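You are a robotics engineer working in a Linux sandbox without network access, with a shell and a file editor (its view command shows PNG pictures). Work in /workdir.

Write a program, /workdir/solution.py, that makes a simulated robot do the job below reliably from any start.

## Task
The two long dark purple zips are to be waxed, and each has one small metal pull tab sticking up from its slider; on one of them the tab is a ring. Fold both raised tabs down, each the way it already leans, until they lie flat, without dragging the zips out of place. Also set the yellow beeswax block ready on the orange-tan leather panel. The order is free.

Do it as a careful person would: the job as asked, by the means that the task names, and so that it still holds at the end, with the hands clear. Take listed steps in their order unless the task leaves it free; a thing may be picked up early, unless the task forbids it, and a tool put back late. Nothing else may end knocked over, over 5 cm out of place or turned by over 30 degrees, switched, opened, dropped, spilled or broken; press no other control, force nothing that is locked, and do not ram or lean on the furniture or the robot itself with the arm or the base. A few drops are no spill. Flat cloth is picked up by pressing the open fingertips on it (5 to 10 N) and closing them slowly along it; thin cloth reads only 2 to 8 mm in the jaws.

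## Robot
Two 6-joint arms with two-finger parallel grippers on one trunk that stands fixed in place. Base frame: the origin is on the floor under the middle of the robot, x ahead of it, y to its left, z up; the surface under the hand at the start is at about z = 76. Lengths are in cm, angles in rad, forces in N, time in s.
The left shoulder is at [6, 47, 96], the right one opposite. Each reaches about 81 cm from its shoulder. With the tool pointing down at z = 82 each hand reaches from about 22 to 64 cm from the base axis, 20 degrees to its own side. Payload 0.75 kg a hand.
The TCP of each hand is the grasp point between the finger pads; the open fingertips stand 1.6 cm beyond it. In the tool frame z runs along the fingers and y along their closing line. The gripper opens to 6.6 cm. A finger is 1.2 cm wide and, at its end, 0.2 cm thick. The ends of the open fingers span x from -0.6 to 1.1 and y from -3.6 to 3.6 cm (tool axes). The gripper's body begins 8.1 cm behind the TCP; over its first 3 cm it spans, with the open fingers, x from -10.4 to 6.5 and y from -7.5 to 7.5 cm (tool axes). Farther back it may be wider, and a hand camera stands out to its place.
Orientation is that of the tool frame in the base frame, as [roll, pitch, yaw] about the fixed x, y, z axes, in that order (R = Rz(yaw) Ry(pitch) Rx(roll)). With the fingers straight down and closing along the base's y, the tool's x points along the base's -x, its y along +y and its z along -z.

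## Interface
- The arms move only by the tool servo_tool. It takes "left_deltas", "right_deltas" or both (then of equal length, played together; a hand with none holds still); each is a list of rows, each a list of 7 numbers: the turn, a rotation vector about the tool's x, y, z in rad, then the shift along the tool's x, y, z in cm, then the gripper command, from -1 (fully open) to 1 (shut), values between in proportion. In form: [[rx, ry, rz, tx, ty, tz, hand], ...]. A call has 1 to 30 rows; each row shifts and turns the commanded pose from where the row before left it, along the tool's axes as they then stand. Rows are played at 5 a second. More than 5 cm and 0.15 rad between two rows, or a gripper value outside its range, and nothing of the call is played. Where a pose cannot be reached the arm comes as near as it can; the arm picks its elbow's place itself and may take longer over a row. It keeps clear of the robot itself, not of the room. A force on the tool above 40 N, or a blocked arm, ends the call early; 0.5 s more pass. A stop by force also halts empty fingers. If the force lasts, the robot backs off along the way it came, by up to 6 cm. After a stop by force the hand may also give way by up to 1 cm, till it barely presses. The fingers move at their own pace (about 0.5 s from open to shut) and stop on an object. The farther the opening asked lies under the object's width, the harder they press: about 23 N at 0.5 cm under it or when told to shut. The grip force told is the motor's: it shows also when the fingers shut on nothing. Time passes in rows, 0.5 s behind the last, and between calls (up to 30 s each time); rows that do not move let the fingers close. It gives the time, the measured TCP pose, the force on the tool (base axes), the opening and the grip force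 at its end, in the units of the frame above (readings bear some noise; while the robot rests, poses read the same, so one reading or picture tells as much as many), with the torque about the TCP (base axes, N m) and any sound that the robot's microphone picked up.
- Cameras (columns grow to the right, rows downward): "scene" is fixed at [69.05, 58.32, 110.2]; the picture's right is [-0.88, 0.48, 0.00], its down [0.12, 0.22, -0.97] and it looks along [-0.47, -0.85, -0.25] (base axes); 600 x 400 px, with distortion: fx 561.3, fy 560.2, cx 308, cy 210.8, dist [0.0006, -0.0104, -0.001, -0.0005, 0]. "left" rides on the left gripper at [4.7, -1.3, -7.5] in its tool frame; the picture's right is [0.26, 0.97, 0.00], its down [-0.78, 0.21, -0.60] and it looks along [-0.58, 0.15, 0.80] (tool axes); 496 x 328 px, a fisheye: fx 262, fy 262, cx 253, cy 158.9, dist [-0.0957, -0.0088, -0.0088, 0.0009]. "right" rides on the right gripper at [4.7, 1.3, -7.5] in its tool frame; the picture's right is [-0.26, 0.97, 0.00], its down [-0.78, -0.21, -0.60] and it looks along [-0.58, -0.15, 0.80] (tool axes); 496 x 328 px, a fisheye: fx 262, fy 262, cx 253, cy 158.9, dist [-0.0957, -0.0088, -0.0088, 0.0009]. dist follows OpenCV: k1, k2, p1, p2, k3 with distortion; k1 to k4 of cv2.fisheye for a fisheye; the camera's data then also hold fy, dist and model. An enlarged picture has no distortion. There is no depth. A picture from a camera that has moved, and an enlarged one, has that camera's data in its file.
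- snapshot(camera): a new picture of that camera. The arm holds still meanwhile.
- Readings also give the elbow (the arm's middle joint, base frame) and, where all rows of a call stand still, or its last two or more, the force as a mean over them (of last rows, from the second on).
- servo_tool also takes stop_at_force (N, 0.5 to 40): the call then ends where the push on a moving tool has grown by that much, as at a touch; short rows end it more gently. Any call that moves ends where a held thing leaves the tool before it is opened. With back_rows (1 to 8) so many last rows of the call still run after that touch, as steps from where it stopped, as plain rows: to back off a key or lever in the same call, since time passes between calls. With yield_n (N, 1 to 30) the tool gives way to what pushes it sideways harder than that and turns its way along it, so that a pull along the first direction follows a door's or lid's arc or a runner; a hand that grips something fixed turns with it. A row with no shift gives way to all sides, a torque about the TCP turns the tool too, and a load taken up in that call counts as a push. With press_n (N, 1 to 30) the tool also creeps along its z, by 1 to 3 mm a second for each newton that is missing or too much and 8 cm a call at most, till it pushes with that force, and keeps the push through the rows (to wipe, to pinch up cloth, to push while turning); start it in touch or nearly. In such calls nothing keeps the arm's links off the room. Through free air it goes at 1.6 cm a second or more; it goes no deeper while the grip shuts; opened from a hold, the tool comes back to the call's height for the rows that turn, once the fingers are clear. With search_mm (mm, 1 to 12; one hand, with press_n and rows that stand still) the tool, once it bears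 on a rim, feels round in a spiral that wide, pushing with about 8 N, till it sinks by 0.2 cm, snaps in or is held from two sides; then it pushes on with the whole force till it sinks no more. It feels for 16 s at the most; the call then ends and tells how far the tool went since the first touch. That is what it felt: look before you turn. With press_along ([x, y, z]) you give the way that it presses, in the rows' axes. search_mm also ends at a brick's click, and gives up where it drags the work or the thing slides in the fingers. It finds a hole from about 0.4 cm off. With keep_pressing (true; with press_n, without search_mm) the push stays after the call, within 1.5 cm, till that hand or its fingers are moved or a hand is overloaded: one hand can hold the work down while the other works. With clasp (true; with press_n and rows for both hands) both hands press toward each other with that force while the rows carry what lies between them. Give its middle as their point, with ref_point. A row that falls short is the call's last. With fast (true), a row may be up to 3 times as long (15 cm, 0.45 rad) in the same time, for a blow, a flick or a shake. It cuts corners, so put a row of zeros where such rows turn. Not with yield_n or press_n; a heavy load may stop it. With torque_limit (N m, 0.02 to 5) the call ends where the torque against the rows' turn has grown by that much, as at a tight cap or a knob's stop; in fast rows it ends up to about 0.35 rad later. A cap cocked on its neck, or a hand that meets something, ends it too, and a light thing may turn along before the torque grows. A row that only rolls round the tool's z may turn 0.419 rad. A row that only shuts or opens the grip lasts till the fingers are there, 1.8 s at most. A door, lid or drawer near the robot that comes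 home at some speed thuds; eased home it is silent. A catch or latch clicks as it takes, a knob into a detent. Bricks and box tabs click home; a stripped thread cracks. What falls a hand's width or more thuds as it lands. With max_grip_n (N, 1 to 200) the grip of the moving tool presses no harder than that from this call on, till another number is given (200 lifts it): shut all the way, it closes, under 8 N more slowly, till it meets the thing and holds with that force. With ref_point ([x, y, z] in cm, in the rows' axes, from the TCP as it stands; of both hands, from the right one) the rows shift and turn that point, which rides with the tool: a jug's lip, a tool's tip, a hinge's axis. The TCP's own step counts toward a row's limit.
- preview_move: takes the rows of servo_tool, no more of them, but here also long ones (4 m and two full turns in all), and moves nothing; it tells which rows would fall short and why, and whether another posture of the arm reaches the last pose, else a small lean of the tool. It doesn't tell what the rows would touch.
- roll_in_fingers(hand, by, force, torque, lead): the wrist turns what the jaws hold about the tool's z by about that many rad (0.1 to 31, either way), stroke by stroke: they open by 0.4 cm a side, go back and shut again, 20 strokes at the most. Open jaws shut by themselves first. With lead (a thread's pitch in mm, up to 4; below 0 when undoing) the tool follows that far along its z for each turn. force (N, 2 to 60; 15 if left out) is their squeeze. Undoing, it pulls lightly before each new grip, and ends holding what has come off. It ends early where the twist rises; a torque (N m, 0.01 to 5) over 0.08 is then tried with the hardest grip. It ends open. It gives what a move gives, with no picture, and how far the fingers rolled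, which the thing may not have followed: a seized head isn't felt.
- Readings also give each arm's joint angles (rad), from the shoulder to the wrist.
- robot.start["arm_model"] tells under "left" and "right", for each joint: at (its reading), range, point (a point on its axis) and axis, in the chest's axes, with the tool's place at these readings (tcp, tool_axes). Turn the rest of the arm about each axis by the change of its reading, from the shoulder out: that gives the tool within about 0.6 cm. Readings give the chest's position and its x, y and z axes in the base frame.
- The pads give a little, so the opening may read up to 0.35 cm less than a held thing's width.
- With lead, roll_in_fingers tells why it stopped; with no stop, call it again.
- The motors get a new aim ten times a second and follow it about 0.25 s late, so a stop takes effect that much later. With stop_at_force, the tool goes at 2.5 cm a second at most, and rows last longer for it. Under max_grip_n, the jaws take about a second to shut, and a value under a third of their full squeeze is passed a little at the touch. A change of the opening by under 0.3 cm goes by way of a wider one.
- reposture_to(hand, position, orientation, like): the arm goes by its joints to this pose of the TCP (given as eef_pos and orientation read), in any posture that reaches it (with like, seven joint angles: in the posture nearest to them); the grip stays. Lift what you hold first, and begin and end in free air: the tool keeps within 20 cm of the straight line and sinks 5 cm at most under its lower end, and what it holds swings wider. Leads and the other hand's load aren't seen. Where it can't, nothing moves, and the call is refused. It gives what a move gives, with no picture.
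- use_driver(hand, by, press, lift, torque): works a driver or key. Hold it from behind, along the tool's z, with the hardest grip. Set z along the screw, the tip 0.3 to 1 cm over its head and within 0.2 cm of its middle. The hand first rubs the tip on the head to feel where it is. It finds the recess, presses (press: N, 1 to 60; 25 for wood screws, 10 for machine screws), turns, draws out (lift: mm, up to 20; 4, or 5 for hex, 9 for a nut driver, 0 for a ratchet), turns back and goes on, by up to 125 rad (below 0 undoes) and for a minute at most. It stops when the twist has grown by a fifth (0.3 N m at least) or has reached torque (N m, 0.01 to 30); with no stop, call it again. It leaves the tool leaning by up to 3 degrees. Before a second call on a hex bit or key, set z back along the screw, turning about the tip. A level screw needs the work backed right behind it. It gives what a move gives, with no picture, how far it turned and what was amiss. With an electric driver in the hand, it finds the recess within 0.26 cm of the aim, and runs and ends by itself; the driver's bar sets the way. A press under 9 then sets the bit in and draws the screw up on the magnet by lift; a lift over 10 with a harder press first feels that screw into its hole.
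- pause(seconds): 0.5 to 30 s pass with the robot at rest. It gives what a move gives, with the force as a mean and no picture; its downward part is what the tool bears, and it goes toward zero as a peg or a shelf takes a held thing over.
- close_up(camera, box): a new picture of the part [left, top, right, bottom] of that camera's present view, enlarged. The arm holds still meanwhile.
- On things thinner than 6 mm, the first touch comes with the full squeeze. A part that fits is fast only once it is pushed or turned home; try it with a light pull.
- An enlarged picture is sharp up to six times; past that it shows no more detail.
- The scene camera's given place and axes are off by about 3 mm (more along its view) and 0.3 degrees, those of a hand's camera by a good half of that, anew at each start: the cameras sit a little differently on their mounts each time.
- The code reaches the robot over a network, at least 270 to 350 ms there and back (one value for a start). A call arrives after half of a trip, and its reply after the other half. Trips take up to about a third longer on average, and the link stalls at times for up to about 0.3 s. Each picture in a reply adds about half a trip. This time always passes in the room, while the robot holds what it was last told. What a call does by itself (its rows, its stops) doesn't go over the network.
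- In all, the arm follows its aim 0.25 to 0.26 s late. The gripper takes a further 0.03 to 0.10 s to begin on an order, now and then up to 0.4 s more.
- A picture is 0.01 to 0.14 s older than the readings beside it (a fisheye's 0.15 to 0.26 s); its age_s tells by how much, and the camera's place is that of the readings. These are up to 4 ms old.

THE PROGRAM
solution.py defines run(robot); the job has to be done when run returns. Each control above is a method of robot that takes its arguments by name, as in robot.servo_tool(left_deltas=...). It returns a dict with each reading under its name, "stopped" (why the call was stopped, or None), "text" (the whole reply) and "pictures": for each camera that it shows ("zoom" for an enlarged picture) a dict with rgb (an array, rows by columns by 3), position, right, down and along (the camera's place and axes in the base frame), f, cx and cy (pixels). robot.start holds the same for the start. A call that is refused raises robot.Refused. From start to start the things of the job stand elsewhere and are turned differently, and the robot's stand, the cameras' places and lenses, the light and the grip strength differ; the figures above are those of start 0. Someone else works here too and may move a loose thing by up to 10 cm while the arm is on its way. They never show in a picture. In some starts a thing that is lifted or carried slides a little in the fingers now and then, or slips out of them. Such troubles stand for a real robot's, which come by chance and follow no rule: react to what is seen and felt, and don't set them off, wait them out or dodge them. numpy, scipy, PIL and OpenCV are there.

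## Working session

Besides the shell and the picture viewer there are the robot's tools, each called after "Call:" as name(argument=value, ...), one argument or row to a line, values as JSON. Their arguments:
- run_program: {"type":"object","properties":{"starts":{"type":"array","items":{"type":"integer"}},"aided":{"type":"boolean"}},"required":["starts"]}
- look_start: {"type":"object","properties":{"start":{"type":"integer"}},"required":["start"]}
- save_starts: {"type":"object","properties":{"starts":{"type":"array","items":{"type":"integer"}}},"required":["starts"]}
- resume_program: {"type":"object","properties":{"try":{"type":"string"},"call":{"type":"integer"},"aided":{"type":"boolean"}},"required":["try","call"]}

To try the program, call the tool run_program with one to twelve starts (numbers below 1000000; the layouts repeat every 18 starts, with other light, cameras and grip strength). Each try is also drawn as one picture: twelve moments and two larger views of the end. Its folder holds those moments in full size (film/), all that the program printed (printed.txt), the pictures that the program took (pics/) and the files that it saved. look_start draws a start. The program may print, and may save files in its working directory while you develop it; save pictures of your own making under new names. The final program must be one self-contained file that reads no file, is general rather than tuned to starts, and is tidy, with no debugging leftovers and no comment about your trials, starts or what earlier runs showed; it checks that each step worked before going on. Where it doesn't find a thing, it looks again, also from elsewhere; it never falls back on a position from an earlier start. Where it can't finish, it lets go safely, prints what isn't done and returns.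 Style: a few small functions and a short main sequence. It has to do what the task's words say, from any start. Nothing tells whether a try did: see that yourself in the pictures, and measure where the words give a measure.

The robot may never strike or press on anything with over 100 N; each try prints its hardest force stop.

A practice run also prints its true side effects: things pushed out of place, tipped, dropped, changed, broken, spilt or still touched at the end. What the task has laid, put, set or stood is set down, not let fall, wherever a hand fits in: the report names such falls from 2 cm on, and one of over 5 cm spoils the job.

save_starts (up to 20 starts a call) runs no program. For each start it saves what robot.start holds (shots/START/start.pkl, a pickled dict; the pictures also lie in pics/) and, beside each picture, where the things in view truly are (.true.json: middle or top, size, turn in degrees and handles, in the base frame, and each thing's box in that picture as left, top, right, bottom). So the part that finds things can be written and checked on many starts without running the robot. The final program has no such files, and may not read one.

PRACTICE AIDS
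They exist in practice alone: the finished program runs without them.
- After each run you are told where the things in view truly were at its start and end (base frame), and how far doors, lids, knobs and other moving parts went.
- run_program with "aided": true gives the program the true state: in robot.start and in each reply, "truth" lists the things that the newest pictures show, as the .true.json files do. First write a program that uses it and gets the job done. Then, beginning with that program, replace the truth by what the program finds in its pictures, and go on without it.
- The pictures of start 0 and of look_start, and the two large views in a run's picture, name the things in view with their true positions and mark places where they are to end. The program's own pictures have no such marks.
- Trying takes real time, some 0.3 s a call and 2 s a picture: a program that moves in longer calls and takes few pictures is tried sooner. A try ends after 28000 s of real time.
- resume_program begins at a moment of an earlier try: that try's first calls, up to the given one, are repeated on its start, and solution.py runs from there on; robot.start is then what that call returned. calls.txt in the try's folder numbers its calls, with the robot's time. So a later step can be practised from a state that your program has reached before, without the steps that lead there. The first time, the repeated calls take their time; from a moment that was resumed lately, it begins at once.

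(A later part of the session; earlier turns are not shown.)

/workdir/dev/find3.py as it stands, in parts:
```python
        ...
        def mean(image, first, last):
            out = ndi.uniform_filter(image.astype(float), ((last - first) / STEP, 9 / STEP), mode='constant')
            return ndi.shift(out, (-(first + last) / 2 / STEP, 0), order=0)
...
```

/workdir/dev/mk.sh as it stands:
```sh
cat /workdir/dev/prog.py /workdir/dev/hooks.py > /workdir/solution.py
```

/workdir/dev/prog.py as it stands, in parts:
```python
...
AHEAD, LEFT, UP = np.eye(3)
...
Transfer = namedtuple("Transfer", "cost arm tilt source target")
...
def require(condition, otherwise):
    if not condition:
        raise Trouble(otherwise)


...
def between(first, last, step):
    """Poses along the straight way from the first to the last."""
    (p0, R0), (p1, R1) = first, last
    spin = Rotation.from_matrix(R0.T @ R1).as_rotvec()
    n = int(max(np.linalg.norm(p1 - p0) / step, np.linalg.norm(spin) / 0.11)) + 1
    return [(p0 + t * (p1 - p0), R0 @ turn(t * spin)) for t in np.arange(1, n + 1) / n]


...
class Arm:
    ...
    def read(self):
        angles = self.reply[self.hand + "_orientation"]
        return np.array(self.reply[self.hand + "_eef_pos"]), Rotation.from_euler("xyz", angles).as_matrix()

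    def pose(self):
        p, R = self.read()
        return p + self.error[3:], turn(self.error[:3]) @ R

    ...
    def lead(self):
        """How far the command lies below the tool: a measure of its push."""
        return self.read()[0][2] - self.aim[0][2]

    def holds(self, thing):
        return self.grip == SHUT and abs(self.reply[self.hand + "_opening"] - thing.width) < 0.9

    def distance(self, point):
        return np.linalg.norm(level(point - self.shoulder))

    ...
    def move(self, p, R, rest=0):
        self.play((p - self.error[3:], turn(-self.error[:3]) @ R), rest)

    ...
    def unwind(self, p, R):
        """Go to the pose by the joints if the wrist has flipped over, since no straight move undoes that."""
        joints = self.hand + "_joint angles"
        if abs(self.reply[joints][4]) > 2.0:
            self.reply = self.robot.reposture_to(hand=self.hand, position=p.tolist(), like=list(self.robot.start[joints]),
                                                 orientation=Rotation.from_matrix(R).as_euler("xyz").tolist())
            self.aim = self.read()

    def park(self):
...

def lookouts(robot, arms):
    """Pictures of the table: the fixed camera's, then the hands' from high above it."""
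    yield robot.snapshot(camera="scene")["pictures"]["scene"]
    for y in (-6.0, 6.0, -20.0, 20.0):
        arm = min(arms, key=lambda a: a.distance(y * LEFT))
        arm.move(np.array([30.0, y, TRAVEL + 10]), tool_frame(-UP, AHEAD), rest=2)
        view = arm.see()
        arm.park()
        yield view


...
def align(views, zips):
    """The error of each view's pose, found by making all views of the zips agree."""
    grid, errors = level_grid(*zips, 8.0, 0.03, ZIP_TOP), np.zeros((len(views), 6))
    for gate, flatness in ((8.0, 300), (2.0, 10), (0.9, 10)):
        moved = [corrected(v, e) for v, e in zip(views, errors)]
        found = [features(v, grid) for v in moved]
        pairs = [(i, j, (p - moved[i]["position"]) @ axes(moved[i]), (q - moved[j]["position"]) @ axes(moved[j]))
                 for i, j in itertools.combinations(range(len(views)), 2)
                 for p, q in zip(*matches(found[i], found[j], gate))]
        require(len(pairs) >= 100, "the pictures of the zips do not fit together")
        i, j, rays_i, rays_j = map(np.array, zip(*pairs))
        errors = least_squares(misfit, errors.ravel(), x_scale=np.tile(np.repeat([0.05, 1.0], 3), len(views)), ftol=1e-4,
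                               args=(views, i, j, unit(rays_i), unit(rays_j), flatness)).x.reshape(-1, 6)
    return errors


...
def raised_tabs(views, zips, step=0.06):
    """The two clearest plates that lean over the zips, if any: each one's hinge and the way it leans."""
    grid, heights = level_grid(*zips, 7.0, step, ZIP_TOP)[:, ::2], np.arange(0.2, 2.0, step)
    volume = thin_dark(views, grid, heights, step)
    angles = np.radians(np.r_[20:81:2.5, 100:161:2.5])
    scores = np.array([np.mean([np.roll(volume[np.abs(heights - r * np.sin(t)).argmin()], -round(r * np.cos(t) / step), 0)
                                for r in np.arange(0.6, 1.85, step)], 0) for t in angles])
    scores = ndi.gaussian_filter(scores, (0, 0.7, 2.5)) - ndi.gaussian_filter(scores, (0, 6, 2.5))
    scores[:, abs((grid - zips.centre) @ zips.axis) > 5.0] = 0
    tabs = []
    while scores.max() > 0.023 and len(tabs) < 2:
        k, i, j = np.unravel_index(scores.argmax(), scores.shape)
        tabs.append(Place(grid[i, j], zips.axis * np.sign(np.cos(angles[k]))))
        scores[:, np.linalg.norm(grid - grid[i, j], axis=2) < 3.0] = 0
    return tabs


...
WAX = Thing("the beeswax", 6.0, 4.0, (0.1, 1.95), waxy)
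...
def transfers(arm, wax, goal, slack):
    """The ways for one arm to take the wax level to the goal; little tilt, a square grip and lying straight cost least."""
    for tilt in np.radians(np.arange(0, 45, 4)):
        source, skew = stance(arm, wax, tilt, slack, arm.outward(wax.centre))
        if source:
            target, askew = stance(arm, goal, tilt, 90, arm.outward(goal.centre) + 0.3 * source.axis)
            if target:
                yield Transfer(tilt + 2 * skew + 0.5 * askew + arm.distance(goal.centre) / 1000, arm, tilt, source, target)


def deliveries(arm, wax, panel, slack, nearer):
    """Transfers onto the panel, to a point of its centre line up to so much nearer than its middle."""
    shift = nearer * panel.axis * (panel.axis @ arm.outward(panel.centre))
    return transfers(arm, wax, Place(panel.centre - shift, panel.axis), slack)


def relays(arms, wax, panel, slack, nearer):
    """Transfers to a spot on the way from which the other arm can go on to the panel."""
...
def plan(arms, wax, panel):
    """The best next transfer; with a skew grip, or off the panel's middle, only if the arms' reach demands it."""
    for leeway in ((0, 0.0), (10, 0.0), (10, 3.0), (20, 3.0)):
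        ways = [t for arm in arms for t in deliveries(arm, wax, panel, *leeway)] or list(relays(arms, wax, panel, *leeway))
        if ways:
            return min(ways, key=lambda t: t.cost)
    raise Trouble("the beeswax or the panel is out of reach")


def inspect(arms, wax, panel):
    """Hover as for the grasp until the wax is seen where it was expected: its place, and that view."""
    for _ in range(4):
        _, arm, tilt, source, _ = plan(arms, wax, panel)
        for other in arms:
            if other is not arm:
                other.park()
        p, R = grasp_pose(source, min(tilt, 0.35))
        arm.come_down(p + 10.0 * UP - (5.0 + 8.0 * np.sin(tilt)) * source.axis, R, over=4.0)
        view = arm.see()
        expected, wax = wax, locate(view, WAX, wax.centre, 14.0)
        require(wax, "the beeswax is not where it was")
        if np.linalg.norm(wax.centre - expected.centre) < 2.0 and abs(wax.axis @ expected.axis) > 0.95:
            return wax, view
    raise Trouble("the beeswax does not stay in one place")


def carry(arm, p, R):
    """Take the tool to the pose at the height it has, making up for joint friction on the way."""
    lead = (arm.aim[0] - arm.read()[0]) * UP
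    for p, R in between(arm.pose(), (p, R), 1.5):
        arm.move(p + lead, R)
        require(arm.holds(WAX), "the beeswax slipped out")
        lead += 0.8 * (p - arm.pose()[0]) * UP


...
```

```bash
cd /workdir; python - <<'EOF'
s=open('/workdir/dev/prog.py').read()
def rep(a,b,n=1):
    global s
    assert s.count(a)==n,(a,s.count(a))
    s=s.replace(a,b)
rep('''        for other in arms:
            if other is not arm:
                other.park()
''','''        make_way(arms, arm)
''')
rep('''    for other in arms:
        if other is not arm:
            other.park()
''','''    make_way(arms, arm)
''')
rep('''def lookouts(robot, arms):''','''def make_way(arms, working):
    for arm in arms:
        if arm is not working:
            arm.park()


def lookouts(robot, arms):''')
rep('''    lead = (arm.aim[0] - arm.read()[0]) * UP
    for p, R in between(arm.pose(), (p, R), 1.5):
        arm.move(p + lead, R)
        require(arm.holds(WAX), "the beeswax slipped out")
        lead += 0.8 * (p - arm.pose()[0]) * UP
''','''    lift = -arm.lead() * UP
    for p, R in between(arm.pose(), (p, R), 1.5):
        arm.move(p + lift, R)
        require(arm.holds(WAX), "the beeswax slipped out")
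        lift += 0.8 * (p - arm.pose()[0]) * UP
''')
rep('''            self.reply = self.robot.reposture_to(hand=self.hand, position=p.tolist(), like=list(self.robot.start[joints]),
                                                 orientation=Rotation.from_matrix(R).as_euler("xyz").tolist())
''','''            angles = Rotation.from_matrix(R).as_euler("xyz").tolist()
            self.reply = self.robot.reposture_to(hand=self.hand, position=p.tolist(), orientation=angles,
                                                 like=list(self.robot.start[joints]))
''')
rep('''        errors = least_squares(misfit, errors.ravel(), x_scale=np.tile(np.repeat([0.05, 1.0], 3), len(views)), ftol=1e-4,
''','''        scales = np.tile(np.repeat([0.05, 1.0], 3), len(views))
        errors = least_squares(misfit, errors.ravel(), x_scale=scales, ftol=1e-4,
''')
rep('''    scores = np.array([np.mean([np.roll(volume[np.abs(heights - r * np.sin(t)).argmin()], -round(r * np.cos(t) / step), 0)
''','''    scores = np.array([np.mean([np.roll(volume[abs(heights - r * np.sin(t)).argmin()], -round(r * np.cos(t) / step), 0)
''')
rep('''    """The ways for one arm to take the wax level to the goal; little tilt, a square grip and lying straight cost least."""''',
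    '''    """The ways for one arm to take the wax level to the goal; upright, square and straight ones cost least."""''')
rep('''                yield Transfer(tilt + 2 * skew + 0.5 * askew + arm.distance(goal.centre) / 1000, arm, tilt, source, target)
''','''                cost = tilt + 2 * skew + 0.5 * askew + arm.distance(goal.centre) / 1000
                yield Transfer(cost, arm, tilt, source, target)
''')
rep('''        ways = [t for arm in arms for t in deliveries(arm, wax, panel, *leeway)] or list(relays(arms, wax, panel, *leeway))
''','''        ways = [t for arm in arms for t in deliveries(arm, wax, panel, *leeway)]
        ways = ways or list(relays(arms, wax, panel, *leeway))
''')
open('/workdir/dev/prog.py','w').write(s)
EOF
cp dev/prog.py solution.py; python -c "import ast;ast.parse(open('solution.py').read())"; awk 'length>120' solution.py; md5sum solution.py
```

```text
e76dece0433d4308acd1dff1d5d3359d  solution.py
```

Call:
run_program(
  starts=[1008,1009,1010,1011,1012,1013],
)

```text
start 1008: the program ran to its end; ended at 338 s after 212 calls; force stops 0; side effects: none; picture: runs/022_start1008/film.png
truly, at the start (base frame, cm): zip pull middle [36.9, -4.1, 77.2], turned to 60.0 degrees (shut 0.0, open 165.0); zip pull middle [32.0, 1.3, 77.3], turned to 60.0 degrees (shut 0.0, open 165.0); beeswax block middle [40.1, -23.9, 77.0], turned -55.0 degrees; stiff leather panel middle [54.8, -19.9, 76.1], turned -159.0 degrees; zip pull middle [35.0, 4.8, 76.5], turned to -0.0 degrees (shut 0.0, open 165.0); zip pull middle [30.5, 8.3, 76.7], turned to -0.0 degrees (shut 0.0, open 165.0); zip tape middle [34.4, 4.8, 76.3], turned to 0.4 degrees (shut 0.0, open 100.0); zip tape middle [32.1, 8.3, 76.4], turned to 0.9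 degrees (shut 0.0, open 100.0); zip slider middle [31.8, 8.2, 76.4], slid to 0.0 (shut 0.0, open 31.7); zip slider middle [35.9, 4.7, 76.2], slid to 0.0 (shut 0.0, open 38.2); zip tape middle [38.0, 7.6, 76.2], turned to -0.4 degrees (shut 0.0, open 100.0); zip tape middle [33.3, 3.1, 76.1], turned to -0.0 degrees (shut 0.0, open 100.0); zip slider middle [31.3, 3.2, 76.2], slid to 0.0 (shut 0.0, open 40.3); zip pull middle [29.8, 3.3, 76.5], turned to -0.0 degrees (shut 0.0, open 165.0); zip tape middle [34.0, 1.5, 76.3], turned to -0.0 degrees (shut 0.0, open 100.0); zip tape middle [39.2, 10.5, 76.1], turned to -0.0 degrees (shut 0.0, open 100.0)
truly, at the end (base frame, cm): zip pull middle [37.6, -4.1, 76.5], turned to -0.0 degrees (shut 0.0, open 165.0); zip pull middle [31.5, 1.4, 76.5], turned to -0.0 degrees (shut 0.0, open 165.0); beeswax block middle [54.0, -18.8, 77.3], turned -68.0 degrees; stiff leather panel middle [54.8, -19.9, 76.1], turned -159.0 degrees; thread cone middle [35.3, 37.3, 80.8], turned 105.0 degrees; linen thread roll middle [35.4, 29.5, 77.9], turned -92.0 degrees; thread cone middle [43.0, 37.0, 80.8], turned -93.0 degrees; clear cone sleeve middle [43.0, 37.0, 80.1], turned -93.0 degrees; stiff leather panel middle [36.0, -31.5, 76.1], turned -94.0 degrees; linen thread roll middle [35.3, 23.8, 77.7], turned -102.0 degrees; thread end middle [33.5, 22.3, 76.0]; thread spool middle [43.2, 29.7, 77.7], turned -96.0 degrees; printed needle cork middle [34.5, 18.9, 77.5], turned 64.0 degrees; sewing needle middle [39.2, 19.8, 78.5], turned 57.0 degrees; plain needle cork middle [41.7, 25.0, 77.4], turned 52.0 degrees; felt dauber middle [44.0, -41.5, 78.7], turned -90.0 degrees
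truly, parts that move: zip pull turns from 0 (shut) to 165 (open) degrees: 60 at the start, -0.1 to 60 on the way, -0.1 at the end; zip pull turns from 0 (shut) to 165 (open) degrees: 60 at the start, -0 to 60 on the way, -0 at the end; zip pull turns from 0 (shut) to 165 (open) degrees: -0 at the start, -0 to -0 on the way, -0 at the end; zip pull turns from 0 (shut) to 165 (open) degrees: -0 at the start, -0 to -0 on the way, -0 at the end; zip tape turns from 0 (shut) to 100 (open) degrees: 0.4 at the start, 0.3 to 0.6 on the way, 0.4 at the end; zip tape turns from 0 (shut) to 100 (open) degrees: 0.9 at the start, 0.8 to 0.9 on the way, 0.8 at the end; zip slider slides from 0 (shut) to 317 (open) mm: 0 at the start, 0 to 0 on the way, 0 at the end; zip slider slides from 0 (shut) to 382 (open) mm: 0 at the start, 0 to 0 on the way, 0 at the end
Done: folding the two tabs flat.
Done: setting the beeswax on the panel.

start 1009: the program ran to its end; ended at 414 s after 256 calls; force stops 0; side effects: none; picture: runs/022_start1009/film.png
truly, at the start (base frame, cm): zip pull middle [58.5, 6.4, 77.2], turned to 60.0 degrees (shut 0.0, open 165.0); zip pull middle [58.9, 13.7, 77.3], turned to 60.0 degrees (shut 0.0, open 165.0); beeswax block middle [46.6, 3.3, 77.0], turned -42.0 degrees; stiff leather panel middle [55.8, -8.8, 76.1], turned -36.0 degrees; stiff leather panel middle [38.5, -12.4, 76.1], turned -139.0 degrees; felt dauber middle [37.1, -25.1, 78.7], turned -135.0 degrees; zip pull middle [58.8, 16.6, 76.5], turned to -0.0 degrees (shut 0.0, open 165.0); zip pull middle [62.8, 19.7, 76.7], turned to -0.0 degrees (shut 0.0, open 165.0); zip slider middle [59.4, 13.2, 76.2], slid to -0.0 (shut 0.0, open 36.4); zip slider middle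 [63.6, 18.7, 76.4], slid to 0.0 (shut 0.0, open 31.7); zip tape middle [63.9, 18.5, 76.4], turned to 0.9 degrees (shut 0.0, open 100.0); zip tape middle [61.1, 14.0, 76.1], turned to -0.0 degrees (shut 0.0, open 100.0); zip tape middle [58.4, 10.9, 76.4], turned to 0.0 degrees (shut 0.0, open 100.0); zip tape middle [60.5, 12.4, 76.3], turned to -0.0 degrees (shut 0.0, open 100.0); zip pull middle [66.5, 22.4, 76.5], turned to -0.0 degrees (shut 0.0, open 165.0); zip tape middle [63.1, 14.5, 76.3], turned to 0.4 degrees (shut 0.0, open 100.0)
truly, at the end (base frame, cm): zip pull middle [59.0, 5.9, 76.5], turned to -0.0 degrees (shut 0.0, open 165.0); zip pull middle [58.7, 14.1, 76.5], turned to -0.0 degrees (shut 0.0, open 165.0); beeswax block middle [58.7, -15.9, 77.3], turned -128.0 degrees; stiff leather panel middle [59.6, -15.3, 76.1], turned -36.0 degrees; felt dauber middle [37.1, -25.1, 78.7], turned -135.0 degrees; nail brush middle [46.3, -34.3, 77.7], turned -45.0 degrees; stiff leather panel middle [38.5, -12.4, 76.1], turned -139.0 degrees; stiff leather panel middle [49.9, -23.7, 76.1], turned -130.0 degrees; empty bobbin middle [60.1, -31.8, 76.6], turned -55.0 degrees
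truly, parts that move: zip pull turns from 0 (shut) to 165 (open) degrees: 60 at the start, -0 to 60 on the way, -0 at the end; zip pull turns from 0 (shut) to 165 (open) degrees: 60 at the start, -0 to 60 on the way, -0 at the end; zip pull turns from 0 (shut) to 165 (open) degrees: -0 at the start, -0 to -0 on the way, -0 at the end; zip pull turns from 0 (shut) to 165 (open) degrees: -0 at the start, -0 to -0 on the way, -0 at the end; zip slider slides from 0 (shut) to 364 (open) mm: -0 at the start, -0 to 0.4 on the way, 0.4 at the end; zip slider slides from 0 (shut) to 317 (open) mm: 0 at the start, 0 to 0 on the way, 0 at the end; zip tape turns from 0 (shut) to 100 (open) degrees: 0.9 at the start, 0.8 to 0.9 on the way, 0.8 at the end; zip tape turns from 0 (shut) to 100 (open) degrees: -0 at the start, -0 to -0 on the way, -0 at the end
Done: folding the two tabs flat.
Looking again: the left arm was stopped: stopped in row 1 (left hand): the held thing left the tool; the commanded pose is now the measured one.
Done: setting the beeswax on the panel.

start 1010: the program ran to its end; ended at 353 s after 216 calls; force stops 0; side effects: none; picture: runs/022_start1010/film.png
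truly, at the start (base frame, cm): zip pull middle [58.5, 6.4, 77.2], turned to 60.0 degrees (shut 0.0, open 165.0); zip pull middle [58.9, 13.7, 77.3], turned to 60.0 degrees (shut 0.0, open 165.0); beeswax block middle [43.4, 0.6, 77.0], turned 106.0 degrees; stiff leather panel middle [54.4, -8.4, 76.1], turned -60.0 degrees; stiff leather panel middle [38.5, -12.4, 76.1], turned -139.0 degrees; felt dauber middle [37.1, -25.1, 78.7], turned -135.0 degrees; zip pull middle [58.8, 16.6, 76.5], turned to -0.0 degrees (shut 0.0, open 165.0); zip slider middle [59.4, 13.2, 76.2], slid to -0.0 (shut 0.0, open 36.4); zip tape middle [58.4, 10.9, 76.4], turned to 0.0 degrees (shut 0.0, open 100.0); zip pull middle [62.8, 19.7, 76.7], turned to -0.0 degrees (shut 0.0, open 165.0); zip tape middle [60.5, 12.4, 76.3], turned to -0.0 degrees (shut 0.0, open 100.0); stiff leather panel middle [49.9, -23.7, 76.1], turned -130.0 degrees; zip tape middle [61.1, 14.0, 76.1], turned to -0.0 degrees (shut 0.0, open 100.0); zip tape middle [57.8, 7.0, 76.2], turned to 0.0 degrees (shut 0.0, open 100.0); zip slider middle [63.6, 18.7, 76.4], slid to 0.0 (shut 0.0, open 31.7); zip slider middle [58.1, 6.9, 76.2], slid to 0.0 (shut 0.0, open 31.2)
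truly, at the end (base frame, cm): zip pull middle [59.0, 5.9, 76.5], turned to -0.0 degrees (shut 0.0, open 165.0); zip pull middle [58.6, 14.0, 76.5], turned to -0.0 degrees (shut 0.0, open 165.0); beeswax block middle [54.2, -8.6, 77.3], turned 31.0 degrees; stiff leather panel middle [54.4, -8.4, 76.1], turned -60.0 degrees; felt dauber middle [37.1, -25.1, 78.7], turned -135.0 degrees; nail brush middle [46.3, -34.3, 77.7], turned -45.0 degrees; stiff leather panel middle [49.9, -23.7, 76.1], turned -130.0 degrees; stiff leather panel middle [38.5, -12.4, 76.1], turned -139.0 degrees; empty bobbin middle [60.1, -31.8, 76.6], turned -55.0 degrees
truly, parts that move: zip pull turns from 0 (shut) to 165 (open) degrees: 60 at the start, -0 to 60 on the way, -0 at the end; zip pull turns from 0 (shut) to 165 (open) degrees: 60 at the start, -0 to 60 on the way, -0 at the end; zip pull turns from 0 (shut) to 165 (open) degrees: -0 at the start, -0 to -0 on the way, -0 at the end; zip slider slides from 0 (shut) to 364 (open) mm: -0 at the start, -0 to 0.8 on the way, 0.8 at the end; zip tape turns from 0 (shut) to 100 (open) degrees: 0 at the start, 0 to 0.2 on the way, 0 at the end; zip pull turns from 0 (shut) to 165 (open) degrees: -0 at the start, -0 to -0 on the way, -0 at the end; zip tape turns from 0 (shut) to 100 (open) degrees: -0 at the start, -0 to -0 on the way, -0 at the end; zip tape turns from 0 (shut) to 100 (open) degrees: -0 at the start, -0 to -0 on the way, -0 at the end
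Done: folding the two tabs flat.
Done: setting the beeswax on the panel.

start 1011: the program ran to its end; ended at 331 s after 220 calls; force stops 0; side effects: none; picture: runs/022_start1011/film.png
truly, at the start (base frame, cm): zip pull middle [36.9, -4.1, 77.2], turned to 60.0 degrees (shut 0.0, open 165.0); zip pull middle [32.0, 1.3, 77.3], turned to 60.0 degrees (shut 0.0, open 165.0); beeswax block middle [31.2, -20.6, 77.0], turned 125.0 degrees; stiff leather panel middle [45.4, -21.6, 76.1], turned 77.0 degrees; sewing needle middle [39.6, 18.9, 78.7], turned 56.0 degrees; sewing needle middle [39.4, 18.4, 78.1], turned 56.0 degrees; sewing needle middle [39.2, 19.8, 78.5], turned 57.0 degrees; sewing needle middle [38.9, 17.9, 77.9], turned 57.0 degrees; sewing needle middle [39.5, 19.2, 78.0], turned 56.0 degrees; sewing needle middle [39.0, 18.8, 77.4], turned 57.0 degrees; sewing needle middle [39.4, 20.2, 77.7], turned 57.0 degrees; sewing needle middle [39.3, 19.7, 77.2], turned 57.0 degrees; zip tape middle [38.8, 12.5, 76.1], turned to -0.4 degrees (shut 0.0, open 100.0); printed needle cork middle [34.5, 18.9, 77.5], turned 64.0 degrees; chunky zip middle [41.6, 16.2, 76.2], turned -90.0 degrees; zip tape middle [39.2, 10.5, 76.1], turned to -0.0 degrees (shut 0.0, open 100.0)
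truly, at the end (base frame, cm): zip pull middle [37.5, -4.1, 76.5], turned to -0.0 degrees (shut 0.0, open 165.0); zip pull middle [31.5, 1.4, 76.5], turned to -0.0 degrees (shut 0.0, open 165.0); beeswax block middle [45.5, -20.9, 77.3], turned -12.0 degrees; stiff leather panel middle [45.4, -21.6, 76.1], turned 77.0 degrees; thread cone middle [35.3, 37.3, 80.8], turned 105.0 degrees; linen thread roll middle [35.4, 29.5, 77.9], turned -92.0 degrees; thread cone middle [43.0, 37.0, 80.8], turned -93.0 degrees; stiff leather panel middle [36.0, -31.5, 76.1], turned -94.0 degrees; clear cone sleeve middle [43.0, 37.0, 80.1], turned -93.0 degrees; linen thread roll middle [35.3, 23.8, 77.7], turned -102.0 degrees; felt dauber middle [44.0, -41.5, 78.7], turned -90.0 degrees; thread end middle [33.5, 22.3, 76.0]; thread spool middle [43.2, 29.7, 77.7], turned -96.0 degrees; printed needle cork middle [34.5, 18.9, 77.5], turned 64.0 degrees; sewing needle middle [39.2, 19.8, 78.5], turned 57.0 degrees; plain needle cork middle [41.7, 25.0, 77.4], turned 52.0 degrees
truly, parts that move: zip pull turns from 0 (shut) to 165 (open) degrees: 60 at the start, -0 to 60 on the way, -0 at the end; zip pull turns from 0 (shut) to 165 (open) degrees: 60 at the start, -0 to 60 on the way, -0 at the end; zip tape turns from 0 (shut) to 100 (open) degrees: -0.4 at the start, -0.4 to -0.4 on the way, -0.4 at the end; zip tape turns from 0 (shut) to 100 (open) degrees: -0 at the start, -0 to -0 on the way, -0 at the end; zip tape turns from 0 (shut) to 100 (open) degrees: 0 at the start, 0 to 0.1 on the way, 0.1 at the end; zip slider slides from 0 (shut) to 312 (open) mm: 0 at the start, 0 to 1.1 on the way, 1.1 at the end; zip tape turns from 0 (shut) to 100 (open) degrees: 0 at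 the start, -0.5 to 0 on the way, 0 at the end; zip tape turns from 0 (shut) to 100 (open) degrees: -0 at the start, -0 to -0 on the way, -0 at the end
Done: folding the two tabs flat.
Done: setting the beeswax on the panel.

start 1012: the program ran to its end; ended at 348 s after 210 calls; force stops 0; side effects: none; picture: runs/022_start1012/film.png
truly, at the start (base frame, cm): zip pull middle [58.9, 13.7, 77.3], turned to 60.0 degrees (shut 0.0, open 165.0); beeswax block middle [43.8, -1.9, 77.0], turned -99.0 degrees; stiff leather panel middle [59.5, -13.2, 76.1], turned -166.0 degrees; stiff leather panel middle [38.5, -12.4, 76.1], turned -139.0 degrees; felt dauber middle [37.1, -25.1, 78.7], turned -135.0 degrees; zip pull middle [58.8, 16.6, 76.5], turned to -0.0 degrees (shut 0.0, open 165.0); zip tape middle [58.4, 11.0, 76.4], turned to 0.0 degrees (shut 0.0, open 100.0); zip slider middle [59.3, 13.2, 76.2], slid to -0.0 (shut 0.0, open 36.4); zip tape middle [57.8, 7.1, 76.2], turned to 0.0 degrees (shut 0.0, open 100.0); zip tape middle [60.5, 12.4, 76.3], turned to -0.0 degrees (shut 0.0, open 100.0); zip slider middle [58.1, 6.9, 76.2], slid to 0.0 (shut 0.0, open 31.2); zip tape middle [61.1, 14.0, 76.1], turned to -0.0 degrees (shut 0.0, open 100.0); stiff leather panel middle [49.9, -23.7, 76.1], turned -130.0 degrees; zip pull middle [62.8, 19.7, 76.7], turned to -0.0 degrees (shut 0.0, open 165.0); zip slider middle [63.6, 18.7, 76.4], slid to 0.0 (shut 0.0, open 31.7); zip tape middle [63.1, 14.5, 76.3], turned to 0.4 degrees (shut 0.0, open 100.0)
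truly, at the end (base frame, cm): zip pull middle [58.9, 6.0, 76.5], turned to -0.0 degrees (shut 0.0, open 165.0); zip pull middle [58.6, 14.0, 76.5], turned to -0.0 degrees (shut 0.0, open 165.0); beeswax block middle [59.8, -13.4, 77.3], turned -108.0 degrees; stiff leather panel middle [59.5, -13.2, 76.1], turned -166.0 degrees; felt dauber middle [37.1, -25.1, 78.7], turned -135.0 degrees; nail brush middle [46.3, -34.3, 77.7], turned -45.0 degrees; stiff leather panel middle [49.9, -23.7, 76.1], turned -130.0 degrees; stiff leather panel middle [38.5, -12.4, 76.1], turned -139.0 degrees; empty bobbin middle [60.1, -31.8, 76.6], turned -55.0 degrees; empty bobbin middle [63.6, -28.3, 76.6], turned -95.0 degrees; zip pull middle [58.8, 16.6, 76.5], turned to -0.0 degrees (shut 0.0, open 165.0)
truly, parts that move: zip pull turns from 0 (shut) to 165 (open) degrees: 60 at the start, -0.1 to 60 on the way, -0.1 at the end; zip pull turns from 0 (shut) to 165 (open) degrees: -0 at the start, -0 to -0 on the way, -0 at the end; zip tape turns from 0 (shut) to 100 (open) degrees: 0 at the start, 0 to 0.2 on the way, 0 at the end; zip slider slides from 0 (shut) to 364 (open) mm: -0 at the start, -0 to 0.5 on the way, 0.4 at the end; zip tape turns from 0 (shut) to 100 (open) degrees: 0 at the start, -0.2 to 0 on the way, 0 at the end; zip tape turns from 0 (shut) to 100 (open) degrees: -0 at the start, -0 to -0 on the way, -0 at the end; zip slider slides from 0 (shut) to 312 (open) mm: 0 at the start, 0 to 1.3 on the way, 1.3 at the end; zip tape turns from 0 (shut) to 100 (open) degrees: -0 at the start, -0 to -0 on the way, -0 at the end
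Done: folding the two tabs flat.
Done: setting the beeswax on the panel.

start 1013: the program ran to its end; ended at 339 s after 219 calls; force stops 0; side effects: none; picture: runs/022_start1013/film.png
truly, at the start (base frame, cm): zip pull middle [36.9, -4.1, 77.2], turned to 60.0 degrees (shut 0.0, open 165.0); zip pull middle [32.0, 1.3, 77.3], turned to 60.0 degrees (shut 0.0, open 165.0); beeswax block middle [36.7, -17.4, 77.0], turned -36.0 degrees; stiff leather panel middle [52.8, -16.6, 76.1], turned 152.0 degrees; stiff leather panel middle [36.0, -31.5, 76.1], turned -94.0 degrees; stiff leather panel middle [52.0, -31.5, 76.1], turned -85.0 degrees; felt dauber middle [44.0, -41.5, 78.7], turned -90.0 degrees; zip pull middle [30.5, 8.3, 76.7], turned to -0.0 degrees (shut 0.0, open 165.0); zip tape middle [32.1, 8.3, 76.4], turned to 0.9 degrees (shut 0.0, open 100.0); zip slider middle [31.8, 8.2, 76.4], slid to 0.0 (shut 0.0, open 31.7); zip pull middle [31.2, 12.9, 76.5], turned to -0.0 degrees (shut 0.0, open 165.0); zip pull middle [35.0, 4.8, 76.5], turned to -0.0 degrees (shut 0.0, open 165.0); zip slider middle [32.0, 12.8, 76.2], slid to 0.0 (shut 0.0, open 44.4); zip tape middle [33.1, 12.7, 76.1], turned to 0.3 degrees (shut 0.0, open 100.0); printed needle cork middle [34.5, 18.9, 77.5], turned 64.0 degrees; zip tape middle [34.4, 4.8, 76.3], turned to 0.4 degrees (shut 0.0, open 100.0)
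truly, at the end (base frame, cm): zip pull middle [37.4, -4.1, 76.5], turned to -0.0 degrees (shut 0.0, open 165.0); zip pull middle [31.5, 1.4, 76.5], turned to -0.0 degrees (shut 0.0, open 165.0); beeswax block middle [52.7, -17.0, 77.3], turned 64.0 degrees; stiff leather panel middle [52.8, -16.6, 76.1], turned 152.0 degrees; thread cone middle [35.3, 37.3, 80.8], turned 105.0 degrees; linen thread roll middle [35.4, 29.6, 77.9], turned -92.0 degrees; thread cone middle [43.0, 37.0, 80.8], turned -93.0 degrees; stiff leather panel middle [36.0, -31.5, 76.1], turned -94.0 degrees; linen thread roll middle [35.3, 23.8, 77.7], turned -102.0 degrees; thread spool middle [43.2, 29.7, 77.7], turned -96.0 degrees; thread end middle [33.5, 22.3, 76.0]; printed needle cork middle [34.5, 18.9, 77.5], turned 64.0 degrees; felt dauber middle [44.0, -41.5, 78.7], turned -90.0 degrees; sewing needle middle [39.2, 19.8, 78.5], turned 57.0 degrees; plain needle cork middle [41.7, 25.0, 77.4], turned 52.0 degrees; sewing needle middle [39.6, 18.9, 78.7], turned 56.0 degrees
truly, parts that move: zip pull turns from 0 (shut) to 165 (open) degrees: 60 at the start, -0.1 to 60 on the way, -0.1 at the end; zip pull turns from 0 (shut) to 165 (open) degrees: 60 at the start, -0 to 60 on the way, -0 at the end; zip pull turns from 0 (shut) to 165 (open) degrees: -0 at the start, -0 to -0 on the way, -0 at the end; zip tape turns from 0 (shut) to 100 (open) degrees: 0.9 at the start, 0.8 to 0.9 on the way, 0.8 at the end; zip slider slides from 0 (shut) to 317 (open) mm: 0 at the start, 0 to 0 on the way, 0 at the end; zip pull turns from 0 (shut) to 165 (open) degrees: -0 at the start, -0 to -0 on the way, -0 at the end; zip pull turns from 0 (shut) to 165 (open) degrees: -0 at the start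, -0 to -0 on the way, -0 at the end; zip slider slides from 0 (shut) to 444 (open) mm: 0 at the start, 0 to 0 on the way, 0 at the end
Done: folding the two tabs flat.
Done: setting the beeswax on the panel.
```

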